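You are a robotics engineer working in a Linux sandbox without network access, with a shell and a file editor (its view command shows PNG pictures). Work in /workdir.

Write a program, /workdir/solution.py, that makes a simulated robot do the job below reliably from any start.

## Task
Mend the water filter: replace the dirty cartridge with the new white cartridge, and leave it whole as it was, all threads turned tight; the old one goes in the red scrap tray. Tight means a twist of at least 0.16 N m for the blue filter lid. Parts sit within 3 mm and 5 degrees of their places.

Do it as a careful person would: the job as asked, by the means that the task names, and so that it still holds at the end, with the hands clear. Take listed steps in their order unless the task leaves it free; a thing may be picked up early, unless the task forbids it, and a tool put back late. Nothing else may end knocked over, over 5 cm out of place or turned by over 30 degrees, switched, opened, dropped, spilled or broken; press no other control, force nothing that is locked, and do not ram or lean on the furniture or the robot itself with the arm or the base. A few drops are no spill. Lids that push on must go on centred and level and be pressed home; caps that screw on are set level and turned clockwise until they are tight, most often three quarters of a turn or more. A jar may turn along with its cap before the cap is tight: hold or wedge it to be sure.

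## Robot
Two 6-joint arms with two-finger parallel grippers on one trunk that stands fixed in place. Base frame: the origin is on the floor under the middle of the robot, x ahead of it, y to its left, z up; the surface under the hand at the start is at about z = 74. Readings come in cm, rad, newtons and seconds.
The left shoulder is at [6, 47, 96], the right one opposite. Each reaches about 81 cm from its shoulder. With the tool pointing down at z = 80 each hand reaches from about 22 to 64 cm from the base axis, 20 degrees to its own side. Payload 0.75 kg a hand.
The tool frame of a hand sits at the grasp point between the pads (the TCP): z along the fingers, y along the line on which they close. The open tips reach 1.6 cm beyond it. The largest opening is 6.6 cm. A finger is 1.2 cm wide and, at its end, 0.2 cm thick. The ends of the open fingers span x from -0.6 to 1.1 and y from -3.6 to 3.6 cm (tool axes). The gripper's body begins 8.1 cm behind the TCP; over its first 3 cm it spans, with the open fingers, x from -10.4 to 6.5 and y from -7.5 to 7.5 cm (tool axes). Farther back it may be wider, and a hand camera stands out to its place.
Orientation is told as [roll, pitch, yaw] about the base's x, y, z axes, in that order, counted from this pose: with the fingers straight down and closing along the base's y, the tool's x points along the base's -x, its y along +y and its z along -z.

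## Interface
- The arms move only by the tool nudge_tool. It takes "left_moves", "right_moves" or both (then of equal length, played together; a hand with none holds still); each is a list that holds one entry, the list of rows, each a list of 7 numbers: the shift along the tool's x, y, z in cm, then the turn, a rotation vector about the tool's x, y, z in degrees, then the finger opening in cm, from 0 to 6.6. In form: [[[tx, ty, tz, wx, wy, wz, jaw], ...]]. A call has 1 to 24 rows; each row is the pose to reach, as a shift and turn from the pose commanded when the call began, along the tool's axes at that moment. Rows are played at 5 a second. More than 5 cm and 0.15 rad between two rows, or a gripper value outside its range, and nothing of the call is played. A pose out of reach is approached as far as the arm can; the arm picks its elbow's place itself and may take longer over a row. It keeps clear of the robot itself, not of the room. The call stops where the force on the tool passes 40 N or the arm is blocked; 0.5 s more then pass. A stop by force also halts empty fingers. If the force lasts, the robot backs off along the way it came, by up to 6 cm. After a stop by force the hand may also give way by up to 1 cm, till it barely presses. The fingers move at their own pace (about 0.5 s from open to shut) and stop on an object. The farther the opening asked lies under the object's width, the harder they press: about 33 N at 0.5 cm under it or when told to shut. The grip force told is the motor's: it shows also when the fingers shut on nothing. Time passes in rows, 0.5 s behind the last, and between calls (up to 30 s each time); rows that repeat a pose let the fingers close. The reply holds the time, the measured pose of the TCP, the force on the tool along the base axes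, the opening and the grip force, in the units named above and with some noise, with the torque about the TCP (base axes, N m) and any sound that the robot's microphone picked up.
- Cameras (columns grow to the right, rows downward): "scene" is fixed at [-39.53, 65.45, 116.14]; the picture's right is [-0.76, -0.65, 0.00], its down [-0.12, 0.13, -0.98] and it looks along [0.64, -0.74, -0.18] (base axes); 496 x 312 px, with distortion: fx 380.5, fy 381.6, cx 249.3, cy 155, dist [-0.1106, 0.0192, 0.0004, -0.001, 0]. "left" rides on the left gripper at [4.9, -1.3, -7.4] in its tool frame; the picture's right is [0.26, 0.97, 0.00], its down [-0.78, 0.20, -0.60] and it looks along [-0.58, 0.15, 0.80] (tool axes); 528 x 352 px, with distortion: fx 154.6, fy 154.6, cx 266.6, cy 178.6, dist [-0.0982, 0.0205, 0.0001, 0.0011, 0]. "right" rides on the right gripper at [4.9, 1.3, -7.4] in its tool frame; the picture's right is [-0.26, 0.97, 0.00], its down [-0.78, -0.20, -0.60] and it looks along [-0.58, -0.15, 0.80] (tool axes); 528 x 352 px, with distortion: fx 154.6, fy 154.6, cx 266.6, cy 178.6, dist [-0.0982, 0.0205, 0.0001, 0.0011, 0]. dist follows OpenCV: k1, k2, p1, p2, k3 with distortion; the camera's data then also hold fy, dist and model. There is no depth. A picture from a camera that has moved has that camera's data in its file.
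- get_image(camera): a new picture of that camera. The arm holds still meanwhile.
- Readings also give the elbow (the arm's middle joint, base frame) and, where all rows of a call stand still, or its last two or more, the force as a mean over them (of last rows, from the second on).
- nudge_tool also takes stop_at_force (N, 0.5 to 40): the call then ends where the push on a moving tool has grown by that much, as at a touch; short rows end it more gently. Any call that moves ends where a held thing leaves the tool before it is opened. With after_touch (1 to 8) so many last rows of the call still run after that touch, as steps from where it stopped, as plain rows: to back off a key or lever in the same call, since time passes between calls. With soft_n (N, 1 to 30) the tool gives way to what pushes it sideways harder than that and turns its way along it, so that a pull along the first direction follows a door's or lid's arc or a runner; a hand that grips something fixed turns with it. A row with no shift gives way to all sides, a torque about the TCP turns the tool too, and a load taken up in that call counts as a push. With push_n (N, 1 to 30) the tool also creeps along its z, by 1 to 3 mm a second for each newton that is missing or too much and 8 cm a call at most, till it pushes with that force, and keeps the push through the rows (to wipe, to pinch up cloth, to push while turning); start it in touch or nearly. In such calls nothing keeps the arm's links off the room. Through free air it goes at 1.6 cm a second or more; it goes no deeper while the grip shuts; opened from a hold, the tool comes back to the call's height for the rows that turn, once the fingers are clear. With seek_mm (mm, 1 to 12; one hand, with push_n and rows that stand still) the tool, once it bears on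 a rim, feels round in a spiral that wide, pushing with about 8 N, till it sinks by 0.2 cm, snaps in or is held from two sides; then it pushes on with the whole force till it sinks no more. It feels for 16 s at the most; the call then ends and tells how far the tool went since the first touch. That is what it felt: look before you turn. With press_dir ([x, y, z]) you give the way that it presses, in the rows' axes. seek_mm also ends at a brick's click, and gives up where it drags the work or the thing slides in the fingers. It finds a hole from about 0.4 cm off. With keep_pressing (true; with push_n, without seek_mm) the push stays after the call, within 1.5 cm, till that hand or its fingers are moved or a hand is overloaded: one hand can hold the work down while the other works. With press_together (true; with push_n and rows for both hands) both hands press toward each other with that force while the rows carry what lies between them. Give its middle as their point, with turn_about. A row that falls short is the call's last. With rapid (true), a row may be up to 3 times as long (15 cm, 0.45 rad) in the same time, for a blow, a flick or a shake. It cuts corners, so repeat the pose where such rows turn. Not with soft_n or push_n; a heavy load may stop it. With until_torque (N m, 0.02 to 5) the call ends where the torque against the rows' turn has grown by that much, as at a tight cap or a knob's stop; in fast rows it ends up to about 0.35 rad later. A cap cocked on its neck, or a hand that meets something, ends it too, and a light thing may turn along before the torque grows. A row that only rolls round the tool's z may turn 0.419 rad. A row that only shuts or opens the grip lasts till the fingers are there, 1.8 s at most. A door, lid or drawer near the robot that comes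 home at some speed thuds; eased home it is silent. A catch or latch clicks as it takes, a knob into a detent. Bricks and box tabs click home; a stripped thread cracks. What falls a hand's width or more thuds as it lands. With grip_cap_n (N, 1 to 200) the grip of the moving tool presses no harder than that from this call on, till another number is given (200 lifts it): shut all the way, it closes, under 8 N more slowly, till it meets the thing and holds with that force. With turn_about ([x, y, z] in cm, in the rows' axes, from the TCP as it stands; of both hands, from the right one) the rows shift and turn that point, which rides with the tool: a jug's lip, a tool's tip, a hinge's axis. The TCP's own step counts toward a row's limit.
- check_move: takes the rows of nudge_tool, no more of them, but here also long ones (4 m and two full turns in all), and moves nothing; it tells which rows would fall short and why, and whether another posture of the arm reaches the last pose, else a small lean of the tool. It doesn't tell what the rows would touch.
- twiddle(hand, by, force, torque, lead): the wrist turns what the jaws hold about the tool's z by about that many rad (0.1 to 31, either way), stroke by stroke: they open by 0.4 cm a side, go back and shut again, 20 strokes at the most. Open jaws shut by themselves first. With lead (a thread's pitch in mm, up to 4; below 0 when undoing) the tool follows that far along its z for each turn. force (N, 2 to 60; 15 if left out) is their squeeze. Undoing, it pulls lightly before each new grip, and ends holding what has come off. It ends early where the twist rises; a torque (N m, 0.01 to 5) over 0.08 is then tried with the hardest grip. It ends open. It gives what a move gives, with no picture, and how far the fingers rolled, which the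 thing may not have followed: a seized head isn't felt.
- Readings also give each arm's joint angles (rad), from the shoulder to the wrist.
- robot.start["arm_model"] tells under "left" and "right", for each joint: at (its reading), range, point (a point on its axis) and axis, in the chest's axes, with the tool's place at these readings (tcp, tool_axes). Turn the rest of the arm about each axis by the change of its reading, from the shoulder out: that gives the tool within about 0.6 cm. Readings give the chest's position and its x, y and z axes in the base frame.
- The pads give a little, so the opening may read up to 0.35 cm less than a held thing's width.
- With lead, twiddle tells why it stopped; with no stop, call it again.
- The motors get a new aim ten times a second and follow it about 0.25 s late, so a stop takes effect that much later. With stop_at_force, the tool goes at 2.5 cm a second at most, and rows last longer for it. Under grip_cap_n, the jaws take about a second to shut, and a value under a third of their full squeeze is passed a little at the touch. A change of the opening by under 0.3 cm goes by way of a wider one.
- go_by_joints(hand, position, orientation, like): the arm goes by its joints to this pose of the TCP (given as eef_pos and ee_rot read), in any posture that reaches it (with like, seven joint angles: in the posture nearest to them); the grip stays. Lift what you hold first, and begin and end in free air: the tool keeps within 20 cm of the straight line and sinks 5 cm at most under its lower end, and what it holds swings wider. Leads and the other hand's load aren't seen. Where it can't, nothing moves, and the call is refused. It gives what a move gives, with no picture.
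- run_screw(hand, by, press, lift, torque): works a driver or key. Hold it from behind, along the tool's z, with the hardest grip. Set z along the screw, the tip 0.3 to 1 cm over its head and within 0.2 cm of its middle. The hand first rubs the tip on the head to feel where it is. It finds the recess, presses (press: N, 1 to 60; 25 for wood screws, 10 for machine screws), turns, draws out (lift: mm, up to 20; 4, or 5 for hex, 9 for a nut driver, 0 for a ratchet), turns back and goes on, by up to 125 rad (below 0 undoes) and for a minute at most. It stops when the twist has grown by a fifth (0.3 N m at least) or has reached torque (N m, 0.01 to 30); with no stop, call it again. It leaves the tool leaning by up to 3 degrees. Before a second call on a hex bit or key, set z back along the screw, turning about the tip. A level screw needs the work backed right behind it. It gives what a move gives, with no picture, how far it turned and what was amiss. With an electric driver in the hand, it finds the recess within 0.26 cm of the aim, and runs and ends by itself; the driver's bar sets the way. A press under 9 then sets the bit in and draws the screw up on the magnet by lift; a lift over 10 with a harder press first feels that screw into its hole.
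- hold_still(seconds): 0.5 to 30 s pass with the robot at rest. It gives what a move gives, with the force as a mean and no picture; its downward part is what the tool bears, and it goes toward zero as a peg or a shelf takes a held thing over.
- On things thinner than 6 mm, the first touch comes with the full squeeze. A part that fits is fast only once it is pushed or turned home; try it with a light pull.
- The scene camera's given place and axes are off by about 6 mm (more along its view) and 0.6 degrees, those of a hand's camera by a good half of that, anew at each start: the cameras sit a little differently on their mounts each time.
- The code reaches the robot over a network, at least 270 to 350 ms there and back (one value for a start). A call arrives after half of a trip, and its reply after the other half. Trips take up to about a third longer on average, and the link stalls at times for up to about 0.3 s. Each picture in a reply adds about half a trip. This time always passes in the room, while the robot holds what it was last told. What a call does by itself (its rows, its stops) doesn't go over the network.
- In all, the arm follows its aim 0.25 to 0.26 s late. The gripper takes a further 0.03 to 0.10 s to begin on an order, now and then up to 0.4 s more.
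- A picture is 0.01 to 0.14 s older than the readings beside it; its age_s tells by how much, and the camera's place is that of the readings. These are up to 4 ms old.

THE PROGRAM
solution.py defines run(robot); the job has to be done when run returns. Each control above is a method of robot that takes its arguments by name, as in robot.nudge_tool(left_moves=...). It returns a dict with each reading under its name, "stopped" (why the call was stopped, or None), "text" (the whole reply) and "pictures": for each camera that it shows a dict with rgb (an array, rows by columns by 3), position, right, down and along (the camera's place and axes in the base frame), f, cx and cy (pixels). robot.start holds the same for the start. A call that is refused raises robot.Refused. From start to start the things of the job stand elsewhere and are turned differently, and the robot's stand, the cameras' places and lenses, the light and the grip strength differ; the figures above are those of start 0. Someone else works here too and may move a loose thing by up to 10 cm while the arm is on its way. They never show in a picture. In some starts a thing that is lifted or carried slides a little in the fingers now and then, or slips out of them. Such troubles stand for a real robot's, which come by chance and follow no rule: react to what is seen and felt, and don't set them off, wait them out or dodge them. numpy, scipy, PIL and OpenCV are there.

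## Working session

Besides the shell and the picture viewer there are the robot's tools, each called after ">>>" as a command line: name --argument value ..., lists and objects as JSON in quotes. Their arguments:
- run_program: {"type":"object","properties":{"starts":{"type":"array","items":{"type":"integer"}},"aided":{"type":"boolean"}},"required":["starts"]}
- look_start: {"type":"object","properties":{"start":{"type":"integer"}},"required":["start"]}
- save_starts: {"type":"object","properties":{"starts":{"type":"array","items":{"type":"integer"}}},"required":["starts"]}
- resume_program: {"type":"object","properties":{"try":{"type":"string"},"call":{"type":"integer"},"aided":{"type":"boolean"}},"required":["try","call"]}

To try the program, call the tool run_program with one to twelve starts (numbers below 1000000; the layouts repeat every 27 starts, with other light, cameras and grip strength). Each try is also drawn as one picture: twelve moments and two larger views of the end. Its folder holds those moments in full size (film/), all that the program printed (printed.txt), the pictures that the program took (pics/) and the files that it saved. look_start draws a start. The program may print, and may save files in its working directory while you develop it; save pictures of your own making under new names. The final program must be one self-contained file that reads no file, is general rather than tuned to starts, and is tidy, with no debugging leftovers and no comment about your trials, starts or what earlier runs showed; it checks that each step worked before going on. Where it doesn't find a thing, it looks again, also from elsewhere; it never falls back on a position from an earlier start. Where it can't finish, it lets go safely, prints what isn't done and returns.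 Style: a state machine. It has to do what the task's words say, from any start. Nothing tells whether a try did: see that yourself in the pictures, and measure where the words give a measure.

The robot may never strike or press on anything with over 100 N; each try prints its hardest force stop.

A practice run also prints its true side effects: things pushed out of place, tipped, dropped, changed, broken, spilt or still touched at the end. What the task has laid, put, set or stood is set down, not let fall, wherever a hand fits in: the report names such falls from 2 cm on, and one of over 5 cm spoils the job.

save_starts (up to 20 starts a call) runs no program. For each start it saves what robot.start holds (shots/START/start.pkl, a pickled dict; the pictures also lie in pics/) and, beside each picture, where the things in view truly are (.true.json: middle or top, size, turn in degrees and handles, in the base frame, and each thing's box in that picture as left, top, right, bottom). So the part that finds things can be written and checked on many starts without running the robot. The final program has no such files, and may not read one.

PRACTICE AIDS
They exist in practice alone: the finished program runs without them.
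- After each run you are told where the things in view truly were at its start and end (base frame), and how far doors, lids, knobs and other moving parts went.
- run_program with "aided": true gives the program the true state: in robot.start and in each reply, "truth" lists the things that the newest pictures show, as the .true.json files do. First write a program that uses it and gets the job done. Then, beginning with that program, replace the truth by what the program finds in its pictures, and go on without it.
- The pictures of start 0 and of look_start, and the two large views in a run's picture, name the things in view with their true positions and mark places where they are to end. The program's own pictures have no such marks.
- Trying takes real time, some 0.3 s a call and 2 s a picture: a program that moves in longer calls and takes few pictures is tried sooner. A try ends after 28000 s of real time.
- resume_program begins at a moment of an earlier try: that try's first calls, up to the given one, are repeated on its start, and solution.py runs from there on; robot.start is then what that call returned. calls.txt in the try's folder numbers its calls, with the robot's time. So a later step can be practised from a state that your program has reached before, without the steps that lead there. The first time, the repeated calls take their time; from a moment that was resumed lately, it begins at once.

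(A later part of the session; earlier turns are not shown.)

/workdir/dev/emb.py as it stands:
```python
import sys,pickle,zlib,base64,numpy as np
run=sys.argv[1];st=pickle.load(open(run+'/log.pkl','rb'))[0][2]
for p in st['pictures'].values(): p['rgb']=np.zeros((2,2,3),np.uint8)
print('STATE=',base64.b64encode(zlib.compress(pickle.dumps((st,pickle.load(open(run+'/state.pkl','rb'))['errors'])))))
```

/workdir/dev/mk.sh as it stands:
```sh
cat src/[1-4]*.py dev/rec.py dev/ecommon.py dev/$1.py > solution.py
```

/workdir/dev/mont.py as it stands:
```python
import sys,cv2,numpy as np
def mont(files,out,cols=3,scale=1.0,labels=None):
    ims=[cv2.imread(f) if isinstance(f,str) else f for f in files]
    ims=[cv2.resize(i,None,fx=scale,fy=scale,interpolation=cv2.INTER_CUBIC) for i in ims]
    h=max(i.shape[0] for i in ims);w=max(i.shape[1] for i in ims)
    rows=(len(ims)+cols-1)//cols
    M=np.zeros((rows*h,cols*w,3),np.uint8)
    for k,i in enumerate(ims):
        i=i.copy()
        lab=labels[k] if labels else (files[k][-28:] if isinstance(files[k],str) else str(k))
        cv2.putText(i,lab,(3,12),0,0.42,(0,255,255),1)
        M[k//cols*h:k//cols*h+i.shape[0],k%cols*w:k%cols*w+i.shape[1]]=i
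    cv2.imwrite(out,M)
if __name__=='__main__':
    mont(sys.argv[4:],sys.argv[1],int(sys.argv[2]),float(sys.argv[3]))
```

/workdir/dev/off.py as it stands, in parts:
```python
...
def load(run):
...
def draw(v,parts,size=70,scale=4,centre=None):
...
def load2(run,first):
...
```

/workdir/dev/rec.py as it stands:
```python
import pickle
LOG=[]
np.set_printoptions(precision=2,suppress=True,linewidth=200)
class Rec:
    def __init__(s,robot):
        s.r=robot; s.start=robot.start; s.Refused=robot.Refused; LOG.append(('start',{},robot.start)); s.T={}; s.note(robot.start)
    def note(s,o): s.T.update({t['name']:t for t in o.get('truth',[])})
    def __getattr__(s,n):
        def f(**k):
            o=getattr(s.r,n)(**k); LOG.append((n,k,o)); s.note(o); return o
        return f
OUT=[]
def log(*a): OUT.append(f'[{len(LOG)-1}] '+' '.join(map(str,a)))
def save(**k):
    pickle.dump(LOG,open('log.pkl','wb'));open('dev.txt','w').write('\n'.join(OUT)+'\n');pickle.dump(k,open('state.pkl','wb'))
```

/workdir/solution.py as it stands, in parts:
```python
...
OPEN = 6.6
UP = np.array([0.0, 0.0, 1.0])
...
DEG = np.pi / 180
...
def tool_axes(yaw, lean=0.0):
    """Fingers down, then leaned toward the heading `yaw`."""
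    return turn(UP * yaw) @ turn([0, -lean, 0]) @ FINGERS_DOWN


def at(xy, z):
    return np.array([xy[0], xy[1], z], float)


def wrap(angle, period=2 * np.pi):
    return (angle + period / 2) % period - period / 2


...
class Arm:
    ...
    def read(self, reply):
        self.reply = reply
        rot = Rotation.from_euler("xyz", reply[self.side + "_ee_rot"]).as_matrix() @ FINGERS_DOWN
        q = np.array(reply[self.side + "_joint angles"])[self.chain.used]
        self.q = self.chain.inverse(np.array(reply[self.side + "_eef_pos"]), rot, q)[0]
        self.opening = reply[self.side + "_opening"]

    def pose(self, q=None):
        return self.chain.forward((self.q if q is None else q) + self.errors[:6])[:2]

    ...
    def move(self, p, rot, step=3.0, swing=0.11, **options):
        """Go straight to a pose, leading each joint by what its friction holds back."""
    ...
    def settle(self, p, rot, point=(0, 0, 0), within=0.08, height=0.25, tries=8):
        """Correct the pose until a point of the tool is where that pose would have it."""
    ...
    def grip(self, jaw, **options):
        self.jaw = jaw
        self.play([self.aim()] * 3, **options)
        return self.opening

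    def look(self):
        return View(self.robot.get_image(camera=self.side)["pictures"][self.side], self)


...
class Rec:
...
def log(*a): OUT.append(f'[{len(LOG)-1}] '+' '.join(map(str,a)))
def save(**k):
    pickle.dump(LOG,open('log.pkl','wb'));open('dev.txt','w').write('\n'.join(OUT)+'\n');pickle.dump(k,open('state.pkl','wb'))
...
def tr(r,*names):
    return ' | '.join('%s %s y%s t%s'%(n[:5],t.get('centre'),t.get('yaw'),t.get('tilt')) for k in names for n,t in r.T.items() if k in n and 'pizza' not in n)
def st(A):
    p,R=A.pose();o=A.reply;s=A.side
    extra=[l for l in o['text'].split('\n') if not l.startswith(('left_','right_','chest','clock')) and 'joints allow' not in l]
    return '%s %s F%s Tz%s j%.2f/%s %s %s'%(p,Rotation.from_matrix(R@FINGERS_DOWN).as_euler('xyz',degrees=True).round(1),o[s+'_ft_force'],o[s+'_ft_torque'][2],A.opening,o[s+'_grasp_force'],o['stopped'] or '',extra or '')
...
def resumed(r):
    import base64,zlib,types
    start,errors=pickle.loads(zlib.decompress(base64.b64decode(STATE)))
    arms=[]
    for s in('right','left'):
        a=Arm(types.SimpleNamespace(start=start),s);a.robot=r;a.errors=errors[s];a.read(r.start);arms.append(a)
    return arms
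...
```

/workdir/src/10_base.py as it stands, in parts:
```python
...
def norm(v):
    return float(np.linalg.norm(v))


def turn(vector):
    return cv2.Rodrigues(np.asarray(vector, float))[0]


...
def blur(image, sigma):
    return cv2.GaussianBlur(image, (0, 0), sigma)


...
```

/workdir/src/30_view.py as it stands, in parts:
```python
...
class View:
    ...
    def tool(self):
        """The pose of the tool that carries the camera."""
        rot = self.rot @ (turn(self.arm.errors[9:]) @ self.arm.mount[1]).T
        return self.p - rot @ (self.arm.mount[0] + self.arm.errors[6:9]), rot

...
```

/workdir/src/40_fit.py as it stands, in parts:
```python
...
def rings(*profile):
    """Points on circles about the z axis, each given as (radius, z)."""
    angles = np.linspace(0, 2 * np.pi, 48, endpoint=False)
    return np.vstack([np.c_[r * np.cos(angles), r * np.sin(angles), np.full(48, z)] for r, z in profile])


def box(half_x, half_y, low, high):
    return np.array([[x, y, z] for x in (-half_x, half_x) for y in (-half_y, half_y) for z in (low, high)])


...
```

```bash
cd /workdir && cut -c1-250 runs/010_start11/dev.txt; tail -2 runs/010_start11/calls.txt; python3 dev/mont.py view/a.png 3 1 $(ls runs/010_start11/pics/*.png | tail -6)
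```

```text
[13] cap [29.49  1.25 78.66] [  0.  -17.2  63.9] F[1.6, 3.6, -0.5] Tz-0.01 j1.18/26.2   yello [30.0, 2.3, 76.6] y-54.0 t2
[15] cap [29.8   0.96 95.12] [ -0.1 -17.7  63.6] F[0.6, -0.6, -3.8] Tz-0.01 j1.09/26.3   yello [30.2, 2.2, 93.1] y-57.0 t3
[15] off [-0.22 -0.04  2.19]
[22]   dn 93.0 [ 41.99 -10.55  92.8 ] [  0.  -17.4  45.6] F[0.4, 0.2, 1.9] Tz0.0 j1.09/25.6   yello [42.7, -9.4, 90.9] y-75.0 t4 | white [42.6, -9.5, 83.7] y-109.0 t0
[23]   dn 92.7 [ 41.97 -10.57  92.53] [  0.1 -17.   45.6] F[-4.9, -4.4, -1.3] Tz0.0 j1.09/25.7   yello [42.7, -9.4, 90.6] y-75.0 t4 | white [42.6, -9.5, 83.7] y-109.0 t0
[24]   dn 92.3 [ 42.15 -10.41  92.28] [  0.  -17.3  45.4] F[-4.4, -3.2, -0.2] Tz0.01 j1.09/26.3   yello [42.9, -9.3, 90.4] y-75.0 t4 | white [42.7, -9.4, 83.7] y-109.0 t1
[25]   dn 92.0 [ 42.3  -10.46  92.12] [  0.1 -17.4  45.5] F[0.7, 1.5, 4.0] Tz0.03 j1.09/26.2   yello [43.0, -9.3, 90.2] y-75.0 t3 | white [42.8, -9.5, 83.8] y-109.0 t2
[28] yello [42.5, -9.6, 90.1] y-75.0 t0 | white [42.6, -9.5, 83.7] y-109.0 t0 | water [42.5, -9.5, 80.5] y-78.0 t0
[35] lid [ 29.76 -20.25  81.41] [ 0.4 -0.4 -0.4] F[-4.1, -3.7, 14.3] Tz0.0 j1.09/26.0   blue  [29.9, -19.9, 77.8] y-1.0 t0
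[43] lid [42.54 -9.98 99.43] [  0.   -0.  149.2] F[3.9, 4.3, -0.4] Tz0.02 j1.09/25.5   blue  [42.5, -9.5, 95.3] y149.0 t2
[44]   dn 98.5 [42.45 -9.94 98.56] [ -0.1  -0.  148.9] F[10.9, 10.0, 2.1] Tz0.02 j1.09/26.1   blue  [42.5, -9.5, 94.4] y149.0 t2 | water [42.5, -9.5, 80.5] y-78.0 t0
[45]   dn 97.7 [42.4  -9.98 97.66] [ -0.   -0.  148.9] F[0.5, -0.1, -0.8] Tz-0.03 j1.09/26.2   blue  [42.4, -9.5, 93.5] y149.0 t2 | water [42.5, -9.5, 80.5] y-78.0 t0
[46]   dn 96.8 [42.47 -9.9  96.64] [ -0.2   0.1 149. ] F[3.6, 3.8, 2.0] Tz0.0 j1.09/26.3   blue  [42.5, -9.5, 92.5] y149.0 t3 | water [42.5, -9.5, 80.5] y-78.0 t0
[47]   dn 95.9 [42.46 -9.96 95.86] [ -0.2   0.1 149.1] F[2.2, 2.7, 2.0] Tz-0.02 j1.09/26.3   blue  [42.5, -9.5, 91.7] y149.0 t2 | water [42.5, -9.5, 80.5] y-78.0 t0
[48]   dn 95.0 [ 42.57 -10.06  95.02] [ -0.3   0.1 149.1] F[5.3, 5.1, 9.4] Tz0.02 j1.09/26.0   blue  [42.6, -9.6, 90.9] y149.0 t1 | water [42.5, -9.5, 80.5] y-78.0 t0
271 408.2 s nudge_tool
272 409.7 s nudge_tool
```

View /workdir/view/a.png

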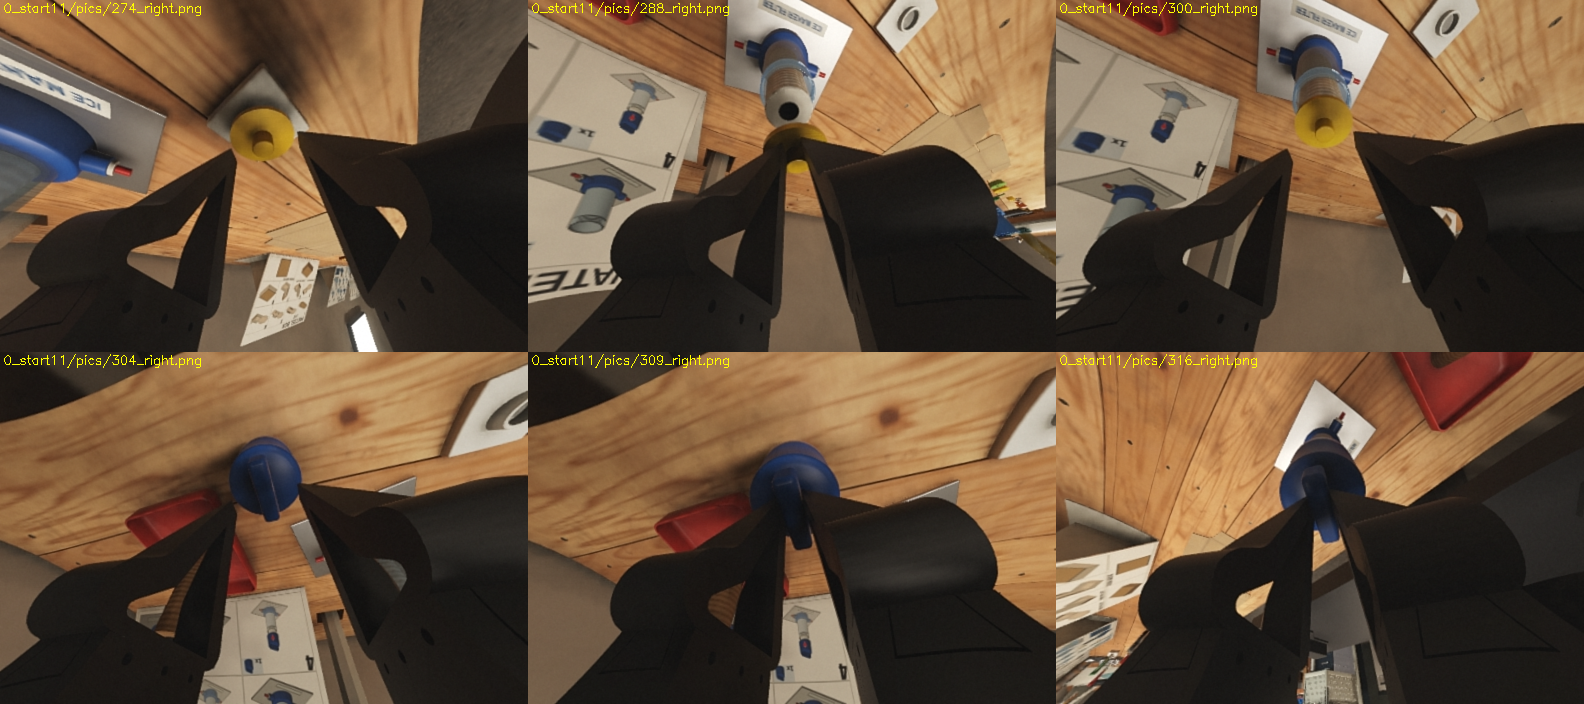

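```bash
cd /workdir && cat > dev/e9.py <<'E'
def run(robot):
    r=Rec(robot);A,L=resumed(r);G=np.array([.03,-.48]);A.jaw=0
    pos=lambda n:np.array(r.T[n]['centre'][:2])+G
    try:
        A.look()
        for k in range(4):
            o=r.nudge_tool(right_moves=[[[0,0,0,0,0,15*i,0] for i in range(0,4)]],push_n=5);A.read(o);log(st(A),tr(r,'blue','housing'))
        x=pos('water filter housing');yaw=2.6
        for s in range(7):
            A.lag=np.array([0,1.5,.5,0,0,0])*DEG
            p,R=A.pose();A.move(p+UP*.05,R);A.grip(OPEN);log('open',st(A),tr(r,'blue','housing'))
            z=r.T['blue filter lid']['centre'][2]+3.8;x=pos('blue filter lid');yaw=2.6+wrap(r.T['blue filter lid']['yaw']*DEG-2.6,np.pi)
            A.move(at(x,z+.3),tool_axes(yaw-90*DEG),swing=.14);A.move(at(x,z+.3),tool_axes(yaw),swing=.14)
            A.settle(at(x,z),tool_axes(yaw));A.grip(0);log('back',st(A),tr(r,'blue','housing'))
            if z<93.7: break
            for k in range(2):
                o=r.nudge_tool(right_moves=[[[0,0,0,0,0,15*i,0] for i in range(0,7)]],push_n=5,until_torque=.15);A.read(o);log(st(A),tr(r,'blue','housing'))
    finally: save(errors={a.side:a.errors for a in (A,L) if a})
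E
sh dev/mk.sh e9; python3 dev/emb.py runs/005_start11 >> solution.py
```

```text
(no output)
```

>>> resume_program --try "010_start11" --call 272 --aided true

```text
start 11: the program ran to its end; ended at 525 s after 62 calls; force stops 0; side effects: wf lid is still touched; picture: runs/011_start11/film.png
truly, at the start (base frame, cm): water filter housing middle [42.9, -9.7, 80.5], turned -81.0 degrees; white cartridge middle [47.8, 4.6, 80.1], turned -99.0 degrees; blue filter lid middle [42.9, -9.7, 89.7], turned -81.0 degrees; dirty cartridge middle [42.9, -9.7, 83.7], turned -81.0 degrees; scrap tray top [39.0, -32.0, 74.4], turned -90.0 degrees; red scrap tray middle [39.0, -32.0, 75.5], turned -90.0 degrees; leaflet middle [62.9, -39.1, 87.3], turned -89.0 degrees; cap holder middle [30.0, 2.0, 75.1], turned -90.0 degrees; brown pizza box lid flap middle [40.5, 26.2, 74.1], turned to 0.0 degrees (shut 90.0, open 0.0)
truly, at the end (base frame, cm): water filter housing middle [42.6, -9.4, 80.5], turned -78.0 degrees; white cartridge middle [42.6, -9.5, 83.7], turned -109.0 degrees; yellow centring cap middle [42.6, -9.5, 90.1], turned -73.0 degrees; blue filter lid middle [42.6, -9.4, 89.7], turned 156.0 degrees; dirty cartridge middle [39.4, -31.9, 80.5], turned -99.0 degrees; scrap tray top [39.0, -32.0, 74.4], turned -90.0 degrees; cap holder middle [30.1, 2.0, 75.1], turned -90.0 degrees; red scrap tray middle [39.0, -32.0, 75.5], turned -90.0 degrees; brown pizza box lid flap middle [40.5, 26.2, 74.1], turned to 0.0 degrees (shut 90.0, open 0.0); leaflet middle [62.9, -39.1, 87.3], turned -89.0 degrees; brown pizza box lid middle [40.5, 38.0, 74.1], turned to 0.0 degrees (shut 90.0, open 0.0); brown pizza box left lid wing middle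 [51.8, 37.7, 74.1], turned to 0.0 degrees (shut 90.0, open 0.0)
truly, parts that move: brown pizza box lid flap turns from 90 (shut) to 0 (open) degrees: 0 at the start, 0 to 0 on the way, 0 at the end; brown pizza box right lid wing turns from 90 (shut) to 0 (open) degrees: 0 at the start, 0 to 0 on the way, 0 at the end; brown pizza box lid turns from 90 (shut) to 0 (open) degrees: 0 at the start, 0 to 0 on the way, 0 at the end; brown pizza box left lid wing turns from 90 (shut) to 0 (open) degrees: 0 at the start, 0 to 0 on the way, 0 at the end; brown pizza box right back ear turns from 90 (shut) to 0 (open) degrees: 0 at the start, 0 to 0 on the way, 0 at the end
```

```bash
cd /workdir && cut -c1-330 runs/011_start11/dev.txt; tail -1 runs/011_start11/calls.txt
```

```text
[2] [ 42.54 -10.02  94.13] [ -0.3  -0.4 105.1] F[-2.4, -1.9, 5.6] Tz0.05 j1.09/25.8   blue  [42.5, -9.5, 90.6] y105.0 t0 | water [42.5, -9.5, 80.5] y-78.0 t0
[3] [ 42.52 -10.01  94.09] [-0.1 -0.4 59.9] F[5.3, 6.2, 13.5] Tz0.08 j1.09/25.4   blue  [42.5, -9.5, 90.6] y60.0 t0 | water [42.5, -9.5, 80.5] y-78.0 t0
[4] [42.5  -9.99 94.05] [ 0.3 -0.2 14.9] F[3.3, 1.4, 7.1] Tz0.07 j1.09/26.0   blue  [42.5, -9.5, 90.5] y15.0 t0 | water [42.5, -9.5, 80.5] y-78.0 t0
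[5] [42.49 -9.97 94.01] [  0.4   0.1 -30.2] F[3.2, 2.4, 4.6] Tz0.05 j1.09/25.6   blue  [42.5, -9.5, 90.5] y-30.0 t0 | water [42.5, -9.5, 80.5] y-78.0 t0
[7] open [ 42.45 -10.03  93.98] [  0.1   0.1 -30.8] F[0.5, 0.1, 2.3] Tz0.01 j6.58/0.0   blue  [42.5, -9.5, 90.5] y-29.0 t0 | water [42.5, -9.5, 80.5] y-78.0 t0
[15] back [ 42.58 -10.01  94.34] [ -0.2   0.3 151.2] F[7.1, 7.6, 4.6] Tz-0.04 j1.09/26.1   blue  [42.5, -9.5, 90.5] y-29.0 t0 | water [42.5, -9.5, 80.5] y-78.0 t0
[16] [ 42.48 -10.05  94.23] [-0.4 -0.4 61.5] F[4.1, 4.7, 8.2] Tz0.05 j1.09/26.0   blue  [42.5, -9.5, 90.4] y-118.0 t0 | water [42.5, -9.5, 80.5] y-78.0 t0
[17] [42.46 -9.94 94.15] [  0.7  -0.5 -28.4] F[-1.0, -1.3, 8.7] Tz0.05 j1.09/26.2   blue  [42.5, -9.5, 90.3] y152.0 t0 | water [42.5, -9.5, 80.5] y-78.0 t0
[19] open [42.51 -9.94 93.85] [  0.8  -0.5 -28.9] F[-6.0, -5.3, -0.6] Tz0.03 j6.58/0.0   blue  [42.5, -9.5, 90.3] y152.0 t0 | water [42.5, -9.5, 80.5] y-78.0 t0
[24] back [42.48 -9.96 94.07] [ -0.   -0.1 152.2] F[-6.0, -6.6, 0.5] Tz-0.04 j1.09/26.3   blue  [42.5, -9.5, 90.3] y152.0 t0 | water [42.5, -9.5, 80.5] y-78.0 t0
[25] [42.56 -9.94 93.99] [-0.1 -0.5 62.7] F[-1.7, -1.9, 1.2] Tz0.04 j1.09/26.5   blue  [42.5, -9.5, 90.3] y63.0 t0 | water [42.5, -9.5, 80.5] y-78.0 t0
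[26] [ 42.64 -10.    93.88] [  0.6  -0.2 -27.3] F[-4.7, -6.7, 4.1] Tz0.06 j1.09/26.1   blue  [42.6, -9.5, 90.2] y-27.0 t0 | water [42.5, -9.5, 80.5] y-78.0 t0
[28] open [42.61 -9.74 93.71] [  1.1  -0.1 -27.8] F[2.7, 2.5, 2.6] Tz0.02 j6.61/0.0   blue  [42.5, -9.5, 90.2] y-27.0 t0 | water [42.5, -9.5, 80.5] y-78.0 t0
[31] back [42.52 -9.96 94.05] [  0.2   0.1 153.1] F[4.2, 3.2, -0.6] Tz0.02 j1.09/26.0   blue  [42.5, -9.5, 90.2] y-27.0 t0 | water [42.5, -9.5, 80.5] y-78.0 t0
[32] [42.56 -9.92 93.95] [-0.5 -0.5 64. ] F[6.0, 4.9, 8.1] Tz0.04 j1.09/26.2   blue  [42.5, -9.5, 90.1] y-116.0 t0 | water [42.5, -9.5, 80.5] y-78.0 t0
[33] [42.56 -9.97 93.86] [  0.7  -0.6 -26. ] F[0.4, -0.2, 4.5] Tz0.05 j1.09/26.0   blue  [42.5, -9.5, 90.0] y154.0 t0 | water [42.5, -9.5, 80.5] y-78.0 t0
[35] open [42.49 -9.86 93.85] [  0.9  -0.3 -26.5] F[-2.0, -1.1, 0.2] Tz0.02 j6.58/0.2   blue  [42.5, -9.5, 90.0] y154.0 t0 | water [42.5, -9.5, 80.5] y-78.0 t0
[44] back [42.52 -9.97 93.7 ] [ -0.1   0.2 153.9] F[7.1, 7.7, 1.8] Tz0.01 j1.09/26.1   blue  [42.5, -9.5, 90.0] y154.0 t0 | water [42.5, -9.5, 80.5] y-78.0 t0
[45] [42.54 -9.97 93.63] [-0.4 -0.6 64.7] F[-0.7, -0.4, 0.1] Tz0.04 j1.09/26.0   blue  [42.5, -9.5, 90.0] y65.0 t0 | water [42.5, -9.5, 80.5] y-78.0 t0
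[46] [42.52 -9.94 93.52] [  0.9  -0.4 -25.3] F[0.3, -0.3, 5.8] Tz0.03 j1.09/26.2   blue  [42.5, -9.5, 89.9] y-25.0 t0 | water [42.5, -9.5, 80.5] y-78.0 t0
[48] open [42.46 -9.9  93.48] [  1.   -0.3 -26. ] F[3.8, 2.6, 2.4] Tz0.01 j6.61/0.1   blue  [42.5, -9.5, 89.9] y-25.0 t0 | water [42.5, -9.5, 80.5] y-78.0 t0
[55] back [42.59 -9.94 93.83] [ -0.    0.1 155.1] F[-3.8, -5.5, 0.3] Tz-0.03 j1.09/26.2   blue  [42.6, -9.5, 89.9] y-25.0 t0 | water [42.5, -9.5, 80.5] y-78.0 t0
[56] [42.55 -9.93 93.72] [-0.2 -0.4 65.9] F[-2.5, -4.2, 13.1] Tz0.11 j1.09/26.0   blue  [42.6, -9.5, 89.8] y-114.0 t0 | water [42.6, -9.5, 80.5] y-78.0 t0
[57] [42.58 -9.89 93.68] [  0.5  -0.2 -24.1] F[-1.3, -1.6, 7.8] Tz0.07 j1.09/26.0   blue  [42.6, -9.4, 89.7] y156.0 t0 | water [42.6, -9.4, 80.5] y-78.0 t0
[59] open [42.68 -9.76 93.46] [  0.8  -0.4 -24.9] F[-1.5, -1.9, 0.2] Tz-0.01 j6.55/0.1   blue  [42.6, -9.4, 89.7] y156.0 t0 | water [42.6, -9.4, 80.5] y-78.0 t0
[62] back [42.64 -9.94 93.51] [  0.4  -0.1 156.2] F[0.9, -0.2, -0.2] Tz-0.01 j1.09/26.5   blue  [42.6, -9.4, 89.7] y156.0 t0 | water [42.6, -9.4, 80.5] y-78.0 t0
334 524.6 s nudge_tool
```

```bash
cd /workdir && cat > dev/e10.py <<'E'
def run(robot):
    r=Rec(robot);A,L=resumed(r);G=np.array([.03,-.48]);A.jaw=0
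    try:
        A.look();n=0
        for k in range(45):
            d=10 if n==0 else 3
            o=r.nudge_tool(right_moves=[[[0,0,0,0,0,d*min(i,1),0] for i in range(0,4)]],push_n=10);A.read(o);log(st(A),tr(r,'blue','housing'))
            if o['right_ft_torque'][2]>.16 or n: n+=1
            if n>14 or o['right_ft_torque'][2]>1.2:break
    finally: save(errors={a.side:a.errors for a in (A,L) if a})
E
sh dev/mk.sh e10; python3 dev/emb.py runs/005_start11 >> solution.py
```

```text
(no output)
```

>>> resume_program --try "011_start11" --call 334 --aided true

```text
start 11: the program ran to its end; ended at 551 s after 17 calls; force stops 0; side effects: wf lid is still touched; picture: runs/012_start11/film.png
truly, at the start (base frame, cm): water filter housing middle [42.9, -9.7, 80.5], turned -81.0 degrees; white cartridge middle [47.8, 4.6, 80.1], turned -99.0 degrees; blue filter lid middle [42.9, -9.7, 89.7], turned -81.0 degrees; dirty cartridge middle [42.9, -9.7, 83.7], turned -81.0 degrees; scrap tray top [39.0, -32.0, 74.4], turned -90.0 degrees; red scrap tray middle [39.0, -32.0, 75.5], turned -90.0 degrees; leaflet middle [62.9, -39.1, 87.3], turned -89.0 degrees; cap holder middle [30.0, 2.0, 75.1], turned -90.0 degrees; brown pizza box lid flap middle [40.5, 26.2, 74.1], turned to 0.0 degrees (shut 90.0, open 0.0)
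truly, at the end (base frame, cm): water filter housing middle [42.6, -9.3, 80.5], turned -79.0 degrees; white cartridge middle [42.7, -9.4, 83.7], turned -110.0 degrees; blue filter lid middle [42.6, -9.3, 89.7], turned 122.0 degrees; dirty cartridge middle [39.4, -31.9, 80.5], turned -99.0 degrees; scrap tray top [39.0, -32.0, 74.4], turned -90.0 degrees; cap holder middle [30.1, 2.0, 75.1], turned -90.0 degrees; red scrap tray middle [39.0, -32.0, 75.5], turned -90.0 degrees; brown pizza box lid flap middle [40.5, 26.2, 74.1], turned to 0.0 degrees (shut 90.0, open 0.0); leaflet middle [62.9, -39.1, 87.3], turned -89.0 degrees; brown pizza box lid middle [40.5, 38.0, 74.1], turned to 0.0 degrees (shut 90.0, open 0.0); brown pizza box left lid wing middle [51.8, 37.7, 74.1], turned to 0.0 degrees (shut 90.0, open 0.0)
truly, parts that move: brown pizza box lid flap turns from 90 (shut) to 0 (open) degrees: 0 at the start, 0 to 0 on the way, 0 at the end; brown pizza box right lid wing turns from 90 (shut) to 0 (open) degrees: 0 at the start, 0 to 0 on the way, 0 at the end; brown pizza box lid turns from 90 (shut) to 0 (open) degrees: 0 at the start, 0 to 0 on the way, 0 at the end; brown pizza box right back ear turns from 90 (shut) to 0 (open) degrees: 0 at the start, 0 to 0 on the way, 0 at the end; brown pizza box left lid wing turns from 90 (shut) to 0 (open) degrees: 0 at the start, 0 to 0 on the way, 0 at the end
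```

```bash
cd /workdir && cut -c1-330 runs/012_start11/dev.txt; tail -1 runs/012_start11/calls.txt
```

```text
[2] [42.63 -9.93 93.44] [ -0.3   0.2 147.1] F[2.6, 2.1, 12.2] Tz0.1 j1.09/26.3   blue  [42.6, -9.4, 89.7] y147.0 t0 | water [42.6, -9.4, 80.5] y-78.0 t0
[3] [42.63 -9.93 93.43] [ -0.6   0.2 137.3] F[3.5, 0.9, 11.9] Tz0.22 j1.09/26.3   blue  [42.6, -9.4, 89.7] y138.0 t0 | water [42.6, -9.4, 80.5] y-78.0 t0
[4] [42.63 -9.93 93.42] [ -0.6   0.2 134.8] F[2.3, 0.8, 13.7] Tz0.26 j1.12/25.6   blue  [42.6, -9.4, 89.7] y136.0 t0 | water [42.6, -9.4, 80.5] y-78.0 t0
[5] [42.63 -9.93 93.42] [ -0.7   0.2 131.6] F[1.2, 0.1, 13.0] Tz0.27 j1.12/25.3   blue  [42.6, -9.4, 89.7] y133.0 t0 | water [42.6, -9.4, 80.5] y-78.0 t0
[6] [42.67 -9.91 93.43] [ -0.9   0.1 128.8] F[1.6, 0.1, 14.6] Tz0.34 j1.12/25.9   blue  [42.6, -9.4, 89.7] y130.0 t0 | water [42.6, -9.4, 80.5] y-78.0 t0
[7] [42.67 -9.9  93.43] [ -0.9   0.1 126.1] F[0.9, -1.4, 11.4] Tz0.35 j1.12/26.0   blue  [42.6, -9.4, 89.7] y128.0 t0 | water [42.6, -9.4, 80.5] y-78.0 t0
[8] [42.67 -9.9  93.43] [ -1.1  -0.1 123.2] F[0.5, -2.3, 11.6] Tz0.31 j1.12/25.8   blue  [42.6, -9.4, 89.7] y125.0 t0 | water [42.6, -9.4, 80.5] y-78.0 t0
[9] [42.67 -9.89 93.42] [ -1.1  -0.1 120.2] F[-0.3, -2.6, 15.3] Tz0.41 j1.12/26.2   blue  [42.6, -9.4, 89.7] y123.0 t0 | water [42.6, -9.4, 80.5] y-78.0 t0
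[10] [42.67 -9.88 93.41] [ -1.2  -0.2 117.4] F[-0.1, -3.1, 13.6] Tz0.48 j1.18/25.5   blue  [42.6, -9.4, 89.7] y122.0 t0 | water [42.6, -9.4, 80.5] y-78.0 t0
[11] [42.69 -9.86 93.4 ] [ -1.2  -0.3 114.5] F[0.8, -2.7, 15.7] Tz0.5 j1.26/26.0   blue  [42.6, -9.4, 89.7] y122.0 t0 | water [42.6, -9.4, 80.5] y-78.0 t0
[12] [42.69 -9.86 93.38] [ -1.2  -0.4 111.9] F[0.3, -1.8, 10.8] Tz0.57 j1.32/26.8   blue  [42.6, -9.4, 89.7] y122.0 t0 | water [42.6, -9.4, 80.5] y-78.0 t0
[13] [42.68 -9.86 93.37] [ -1.4  -0.5 109.1] F[1.1, -1.4, 14.1] Tz0.57 j1.40/25.9   blue  [42.6, -9.4, 89.7] y122.0 t0 | water [42.6, -9.4, 80.5] y-79.0 t0
[14] [42.68 -9.85 93.36] [ -1.4  -0.5 106.3] F[0.2, -3.9, 12.9] Tz0.68 j1.46/25.9   blue  [42.6, -9.4, 89.7] y122.0 t0 | water [42.6, -9.4, 80.5] y-79.0 t0
[15] [42.7  -9.84 93.34] [ -1.4  -0.7 103.5] F[-0.1, -2.8, 14.0] Tz0.77 j1.57/26.6   blue  [42.6, -9.4, 89.7] y122.0 t0 | water [42.6, -9.4, 80.5] y-79.0 t0
[16] [42.7  -9.82 93.33] [ -1.5  -0.7 101. ] F[0.3, -2.5, 15.1] Tz0.83 j1.65/25.9   blue  [42.6, -9.4, 89.7] y122.0 t0 | water [42.6, -9.4, 80.5] y-79.0 t0
[17] [42.69 -9.79 93.3 ] [-1.6 -0.8 98.2] F[-1.2, -2.7, 12.1] Tz0.98 j1.76/25.9   blue  [42.6, -9.3, 89.7] y122.0 t0 | water [42.6, -9.3, 80.5] y-79.0 t0
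351 551.3 s nudge_tool
```

```bash
cd /workdir
cat > dev/t1.py <<'E'
exec(open('/workdir/dev/off.py').read())
ims=[]
for s in (3,7,11):
    arms,V,T=pickle.load(open(f'runs/004_start{s}/cal.pkl','rb'))
    print(s,arms['right'].errors[:6]/DEG,arms['right'].errors[6:9],arms['right'].errors[9:]/DEG)
    v=[v for v in V.values() if v.arm is arms['right']][2]
    p,R=v.tool()
    for sd in (-1,1):
        c=p+R@[0,sd*v.opening/2,1.6]
        im=draw(v,[(p+(box(.6,.02,0,1.6)+[0,sd*v.opening/2,0])@R.T,)],25,8,c);ims.append(im)
E=pickle.load(open('runs/005_start11/state.pkl','rb'))['errors']['right'];print(E[:6]/DEG,E[6:9],E[9:]/DEG)
mont(ims,'view/a.png',4)
import json
for s in range(27):
    T={}
    for f in glob.glob(f'shots/{s}/pics/*.true.json'):
        j=json.load(open(f));j=j if isinstance(j,list) else j['things']
        T.update({t['name']:t for t in j})
    g=lambda n:np.array(T[n]['centre'][:2]) if n in T else np.full(2,np.nan)
    h,w,c,t=g('water filter housing'),g('white cartridge'),g('cap holder'),g('red scrap tray')
    print(s,h,T['water filter housing']['yaw'],'white',w,'holder',c,'tray',t,'d h-c %.1f h-w %.1f c-w %.1f h-t %.1f'%(norm(h-c),norm(h-w),norm(c-w),norm(h-t)),'r h %.1f c %.1f w %.1f'%tuple(norm(k-[6,-47]) for k in(h,c,w)))
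E
python3 dev/t1.py
```

```text
3 [-0.79  0.07 -0.13  1.35 -0.21 -1.3 ] [0.14 0.23 0.19] [-0.46 -0.4  -0.05]
7 [ 0.04  0.06  0.1  -0.27  1.21  1.15] [ 0.24  0.27 -0.52] [ 0.42 -0.24  0.01]
11 [ 0.93  0.4  -0.1  -3.56  0.99 -0.52] [-0.61 -0.08  0.25] [ 0.11 -0.36 -0.02]
[ 0.71  0.54 -0.2  -3.59  0.99 -0.54] [-0.62 -0.06  0.24] [ 0.12 -0.35 -0.02]
0 [ 47.5 -15. ] -78.0 white [50.7  1. ] holder [30. -3.] tray [ 39. -37.] d h-c 21.2 h-w 16.3 c-w 21.1 h-t 23.6 r h 52.4 c 50.1 w 65.6
1 [ 46.2 -13.2] -119.0 white [49.3  3.9] holder [30.  2.] tray [ 39. -32.] d h-c 22.2 h-w 17.4 c-w 19.4 h-t 20.1 r h 52.5 c 54.6 w 66.8
2 [ 47.2 -14. ] -118.0 white [57.6  5.9] holder [30.  2.] tray [ 39. -32.] d h-c 23.5 h-w 22.5 c-w 27.9 h-t 19.8 r h 52.8 c 54.6 w 73.9
3 [ 31.3 -19.4] -99.0 white [37.4  2.9] holder [30. -3.] tray [ 39. -37.] d h-c 16.5 h-w 23.1 c-w 9.5 h-t 19.2 r h 37.4 c 50.1 w 59.0
4 [ 50.2 -18.8] -111.0 white [55.7  5.5] holder [35. -3.] tray [ 44. -37.] d h-c 21.9 h-w 24.9 c-w 22.4 h-t 19.2 r h 52.4 c 52.7 w 72.3
5 [ 46.5 -18.7] -102.0 white [46.2 12.1] holder [30. -3.] tray [ 39. -37.] d h-c 22.8 h-w 30.8 c-w 22.1 h-t 19.8 r h 49.4 c 50.1 w 71.5
6 [ 37.1 -12.3] -66.0 white [57.4  9.9] holder [35.  2.] tray [ 44. -32.] d h-c 14.5 h-w 30.1 c-w 23.8 h-t 20.9 r h 46.6 c 56.9 w 76.7
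7 [ 48.3 -12. ] -98.0 white [58.2  6.7] holder [45.  2.] tray [nan nan] d h-c 14.4 h-w 21.2 c-w 14.0 h-t nan r h 54.9 c 62.6 w 74.9
8 [ 39.2 -18.1] -113.0 white [49.7  1.7] holder [35. -3.] tray [ 44. -37.] d h-c 15.7 h-w 22.4 c-w 15.4 h-t 19.5 r h 44.0 c 52.7 w 65.4
9 [ 37.7 -18.8] -72.0 white [54.2 13.6] holder [35. -3.] tray [ 44. -37.] d h-c 16.0 h-w 36.4 c-w 25.4 h-t 19.3 r h 42.4 c 52.7 w 77.4
10 [ 49.7 -13.3] -88.0 white [41.1  9. ] holder [35.  2.] tray [ 44. -32.] d h-c 21.2 h-w 23.9 c-w 9.3 h-t 19.5 r h 55.2 c 56.9 w 66.1
11 [42.9 -9.7] -81.0 white [47.8  4.6] holder [30.  2.] tray [ 39. -32.] d h-c 17.4 h-w 15.1 c-w 18.0 h-t 22.6 r h 52.5 c 54.6 w 66.4
12 [ 48.2 -15.7] -83.0 white [39.4 10.1] holder [30. -3.] tray [ 39. -37.] d h-c 22.2 h-w 27.3 c-w 16.1 h-t 23.2 r h 52.5 c 50.1 w 66.2
13 [ 46.1 -11.8] -106.0 white [54.4  4.6] holder [35.  2.] tray [ 44. -32.] d h-c 17.7 h-w 18.4 c-w 19.6 h-t 20.3 r h 53.4 c 56.9 w 70.7
14 [ 52.6 -13.4] -121.0 white [57.2  8.4] holder [40.  2.] tray [ 49. -32.] d h-c 19.9 h-w 22.3 c-w 18.4 h-t 18.9 r h 57.5 c 59.6 w 75.4
15 [ 38.4 -12.1] -74.0 white [51.   1.6] holder [35.  2.] tray [ 44. -32.] d h-c 14.5 h-w 18.6 c-w 16.0 h-t 20.7 r h 47.6 c 56.9 w 66.2
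16 [ 43.7 -10.7] -92.0 white [49.2  5.2] holder [30. -3.] tray [ 45.3 -27.7] d h-c 15.7 h-w 16.8 c-w 20.9 h-t 17.1 r h 52.3 c 50.1 w 67.8
17 [ 48.1 -15. ] -104.0 white [56.4 16. ] holder [35.  2.] tray [ 44. -32.] d h-c 21.5 h-w 32.1 c-w 25.6 h-t 17.5 r h 52.9 c 56.9 w 80.7
18 [ 44.9 -11.6] -81.0 white [45.7  3.2] holder [35.  2.] tray [ 44. -32.] d h-c 16.8 h-w 14.8 c-w 10.8 h-t 20.4 r h 52.6 c 56.9 w 64.0
19 [ 44.6 -10.7] -90.0 white [55.6  9. ] holder [35.  2.] tray [ 44. -32.] d h-c 15.9 h-w 22.6 c-w 21.8 h-t 21.3 r h 53.0 c 56.9 w 74.8
20 [ 49.5 -15.4] -83.0 white [38.8 10.8] holder [35. -3.] tray [ 44. -37.] d h-c 19.1 h-w 28.3 c-w 14.3 h-t 22.3 r h 53.8 c 52.7 w 66.5
21 [ 52.2 -11.5] -118.0 white [45.5  3.5] holder [35.  2.] tray [ 44. -32.] d h-c 21.9 h-w 16.4 c-w 10.6 h-t 22.1 r h 58.3 c 56.9 w 64.1
22 [ 41.5 -12.1] -72.0 white [50.9  7.1] holder [35.  2.] tray [ 44. -32.] d h-c 15.5 h-w 21.4 c-w 16.7 h-t 20.1 r h 49.8 c 56.9 w 70.3
23 [ 51.6 -13.3] -104.0 white [53.6  1. ] holder [35.  2.] tray [ 44. -32.] d h-c 22.6 h-w 14.4 c-w 18.6 h-t 20.2 r h 56.7 c 56.9 w 67.6
24 [ 40.5 -12.8] -74.0 white [40.2 10.5] holder [30.  2.] tray [ 39. -32.] d h-c 18.1 h-w 23.3 c-w 13.3 h-t 19.3 r h 48.6 c 54.6 w 66.9
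25 [ 49.1 -13.1] -121.0 white [55.9  2.7] holder [35.  2.] tray [ 44. -32.] d h-c 20.7 h-w 17.2 c-w 20.9 h-t 19.6 r h 54.8 c 56.9 w 70.4
26 [ 45.3 -16.9] -91.0 white [43.2  9.2] holder [30. -3.] tray [ 39. -37.] d h-c 20.7 h-w 26.2 c-w 18.0 h-t 21.1 r h 49.5 c 50.1 w 67.4
```

View /workdir/view/a.png

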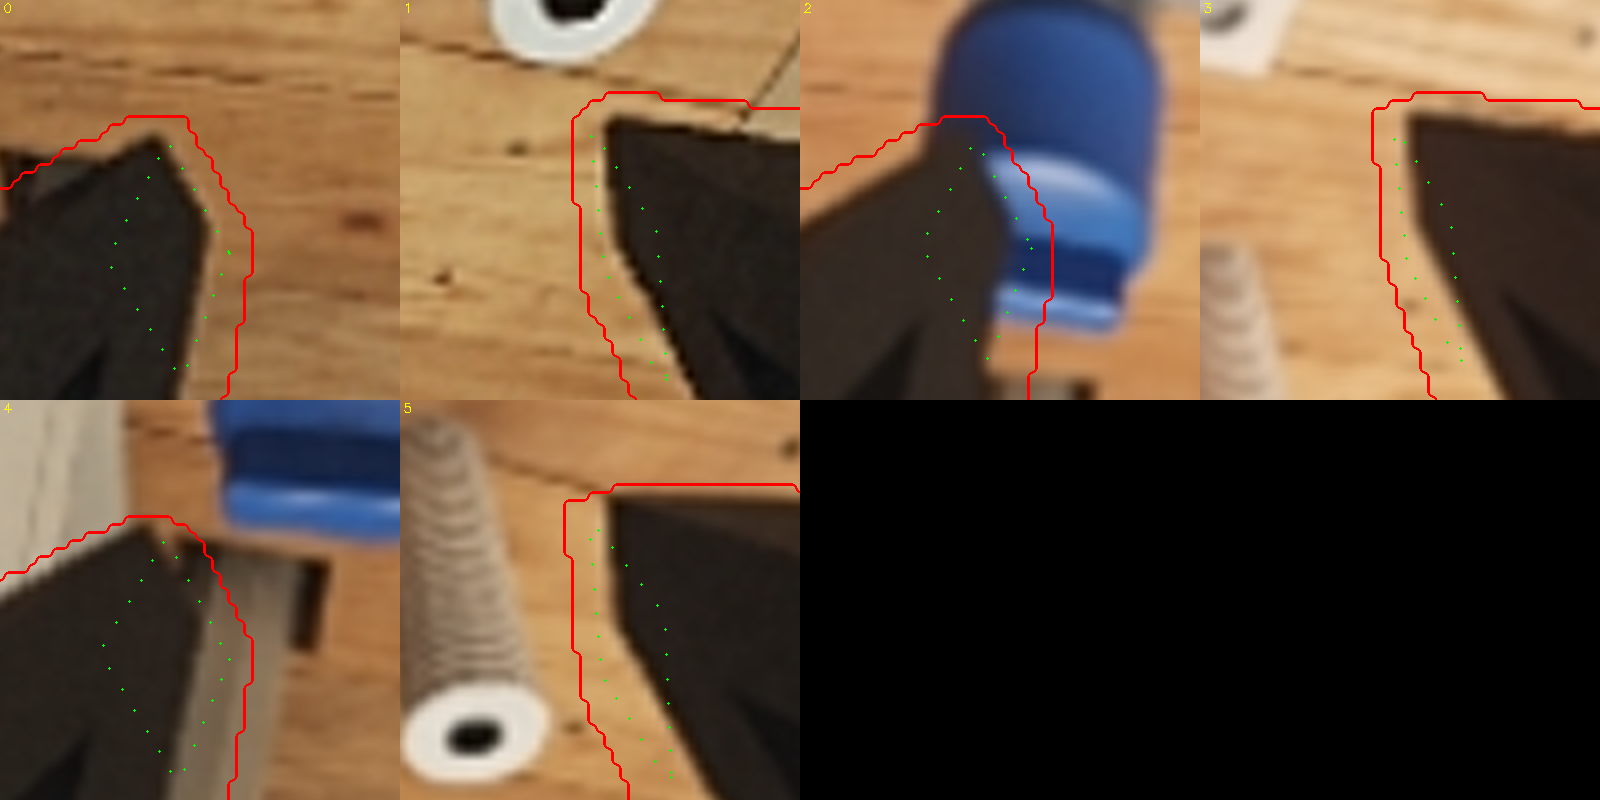

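```bash
cd /workdir && cat > dev/t2.py <<'E'
exec(open('/workdir/dev/off.py').read())
import json
for s in range(27):
    S=pickle.load(open(f'shots/{s}/start.pkl','rb'));out=[]
    for c in('right','left'):
        im=blur(np.float32(S['pictures'][c]['rgb']),1.)[:140];r,g,b=cv2.split(im+2)
        wood=((r > 70) & (r > 1.35 * b) & (g > 1.12 * b) & (r < 2.1 * g) & (r > 1.05 * g))
        blue=b>1.3*r+8;red=(r>2.2*g)&(r>60)&(b>.7*g);pale=(b>.75*r)&(r>130)
        f=lambda m:np.median(im[m],0).astype(int) if m.sum()>30 else '-'
        out.append(f'wood{f(wood)} blue{f(blue)} red{f(red)} pale{f(pale)} blk{np.median(S["pictures"][c]["rgb"][300:330,100:180],(0,1)).astype(int)}')
    print(s,out[0],'|',out[1].split('blue')[0])
E
python3 dev/t2.py
```

```text
0 wood[176 126  86] blue[ 53  65 107] red[128  53  49] pale[194 181 173] blk[25 21 19] | wood[168 128  94] 
1 wood[182 141  95] blue[ 73  92 127] red[127  53  48] pale[196 197 191] blk[30 28 26] | wood[181 137  89] 
2 wood[212 165 119] blue[ 83 103 150] red[123  45  38] pale[199 190 180] blk[29 27 25] | wood[179 146 112] 
3 wood[148 105  78] blue[ 51  82 128] red[109  37  30] pale[206 206 201] blk[22 21 19] | wood[179 130  83] 
4 wood[164 126  93] blue[ 63  74 111] red[120  50  49] pale[176 172 173] blk[23 20 20] | wood[192 142  99] 
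5 wood[192 143 102] blue[ 61  84 138] red[123  47  42] pale[176 166 165] blk[28 25 23] | wood[186 142 103] 
6 wood[198 162 120] blue[ 75  89 131] red[156  59  53] pale[151 150 147] blk[31 26 23] | wood[199 151 108] 
7 wood[136 115  95] blue- red- pale[224 207 184] blk[37 31 26] | wood[118  98  80] 
8 wood[175 141 102] blue[ 50  86 142] red[115  43  38] pale[192 193 193] blk[28 26 24] | wood[175 133  91] 
9 wood[185 142  94] blue[ 80 111 159] red[154  61  52] pale[224 220 210] blk[30 27 24] | wood[171 123  81] 
10 wood[188 153 111] blue- red[140  58  54] pale[190 183 163] blk[33 31 29] | wood[182 140  98] 
11 wood[150 101  73] blue[ 55  82 130] red[104  35  28] pale[203 195 185] blk[29 26 22] | wood[195 144  95] 
12 wood[208 153 113] blue- red[165  60  51] pale[138 127 123] blk[39 32 28] | wood[150 115  78] 
13 wood[199 157 116] blue[ 69  81 121] red[128  50  47] pale[206 203 202] blk[25 23 22] | wood[193 151 108] 
14 wood[217 184 133] blue- red[166  66  58] pale[229 216 179] blk[33 30 27] | wood[213 162 111] 
15 wood[175 128  94] blue[ 67  82 123] red[176  68  56] pale[219 201 176] blk[29 24 21] | wood[171 128  81] 
16 wood[182 141 102] blue[ 51  71 119] red[135  51  49] pale[197 195 195] blk[29 27 26] | wood[180 133  95] 
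17 wood[195 145  97] blue[ 61  72 117] red[144  57  50] pale[233 223 216] blk[33 29 27] | wood[184 144  98] 
18 wood[192 158 121] blue- red- pale[202 184 154] blk[31 28 26] | wood[152 123  91] 
19 wood[196 164 123] blue[ 64  79 122] red[153  65  60] pale[204 189 157] blk[27 24 23] | wood[180 148 109] 
20 wood[166 121  79] blue[ 64  76 114] red[106  38  33] pale[190 179 170] blk[26 22 19] | wood[171 127  81] 
21 wood[182 135  96] blue- red[171  65  56] pale[210 200 189] blk[33 28 25] | wood[230 173 117] 
22 wood[184 141  96] blue[46 59 95] red[127  50  44] pale[209 203 197] blk[26 23 21] | wood[161 126  87] 
23 wood[163 124  87] blue- red[120  42  37] pale[171 163 155] blk[25 21 19] | wood[177 136  96] 
24 wood[149 107  80] blue[ 58  86 143] red[105  38  33] pale[198 191 190] blk[25 22 20] | wood[162 124  87] 
25 wood[177 138  99] blue[ 64  83 123] red[114  43  40] pale[192 188 185] blk[20 19 18] | wood[165 126  90] 
26 wood[200 153 108] blue[ 66  88 133] red[136  58  54] pale[218 214 206] blk[31 29 26] | wood[180 139 102] 
```

```bash
cd /workdir && cat > dev/t3.py <<'E'
exec(open('/workdir/dev/off.py').read())
L,arms,V=load2('runs/009_start11','runs/005_start11');L2,_,W=load2('runs/010_start11','runs/005_start11')
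print(list(V),list(W))
G=np.array([.03,-.48,0]);h=np.array([30,2,0])+G
hold=[(h+box(2.8,2.8,74,74.6),),(h+rings((1.15,74.6),(1.15,76.3)),)]
ims=[draw(V[k],hold,45,4) for k in (4,18,20)]
x=np.array([42.5,-9.5,0])+G;R=turn(UP*-78*DEG)
base=[(x+rings((3.3,74.4),(3.3,77.2)),),(x+rings((2.65,87)),),(x+box(8,6.5,74,74.4)@R.T,)]
ks=list(V)
ims+=[draw(V[k],base,60,3,x+[0,0,78]) for k in (18,ks[11],ks[12],ks[14],ks[15])]
s=np.array([29.7,-19.6,0])+G
lid=[(s+rings((2.86,74),(2.86,79.5)),),(s+box(2.25,.55,79.5,81.6),)]
ims+=[draw(W[list(W)[-3]],lid,60,3)]
mont(ims,'view/a.png',3)
E
python3 dev/t3.py
```

```text
['left', 3, 9, 12, 14, 17, 19, 30, 33, 41, 48, 50, 52, 59, 61, 63, 66, 73, 76, 82, 83, 97] [1, 4, 17, 28, 32, 37, 43]Traceback (most recent call last):
  File "/workdir/dev/t3.py", line 6, in <module>
    ims=[draw(V[k],hold,45,4) for k in (4,18,20)]
              ~^^^
KeyError: 4
```

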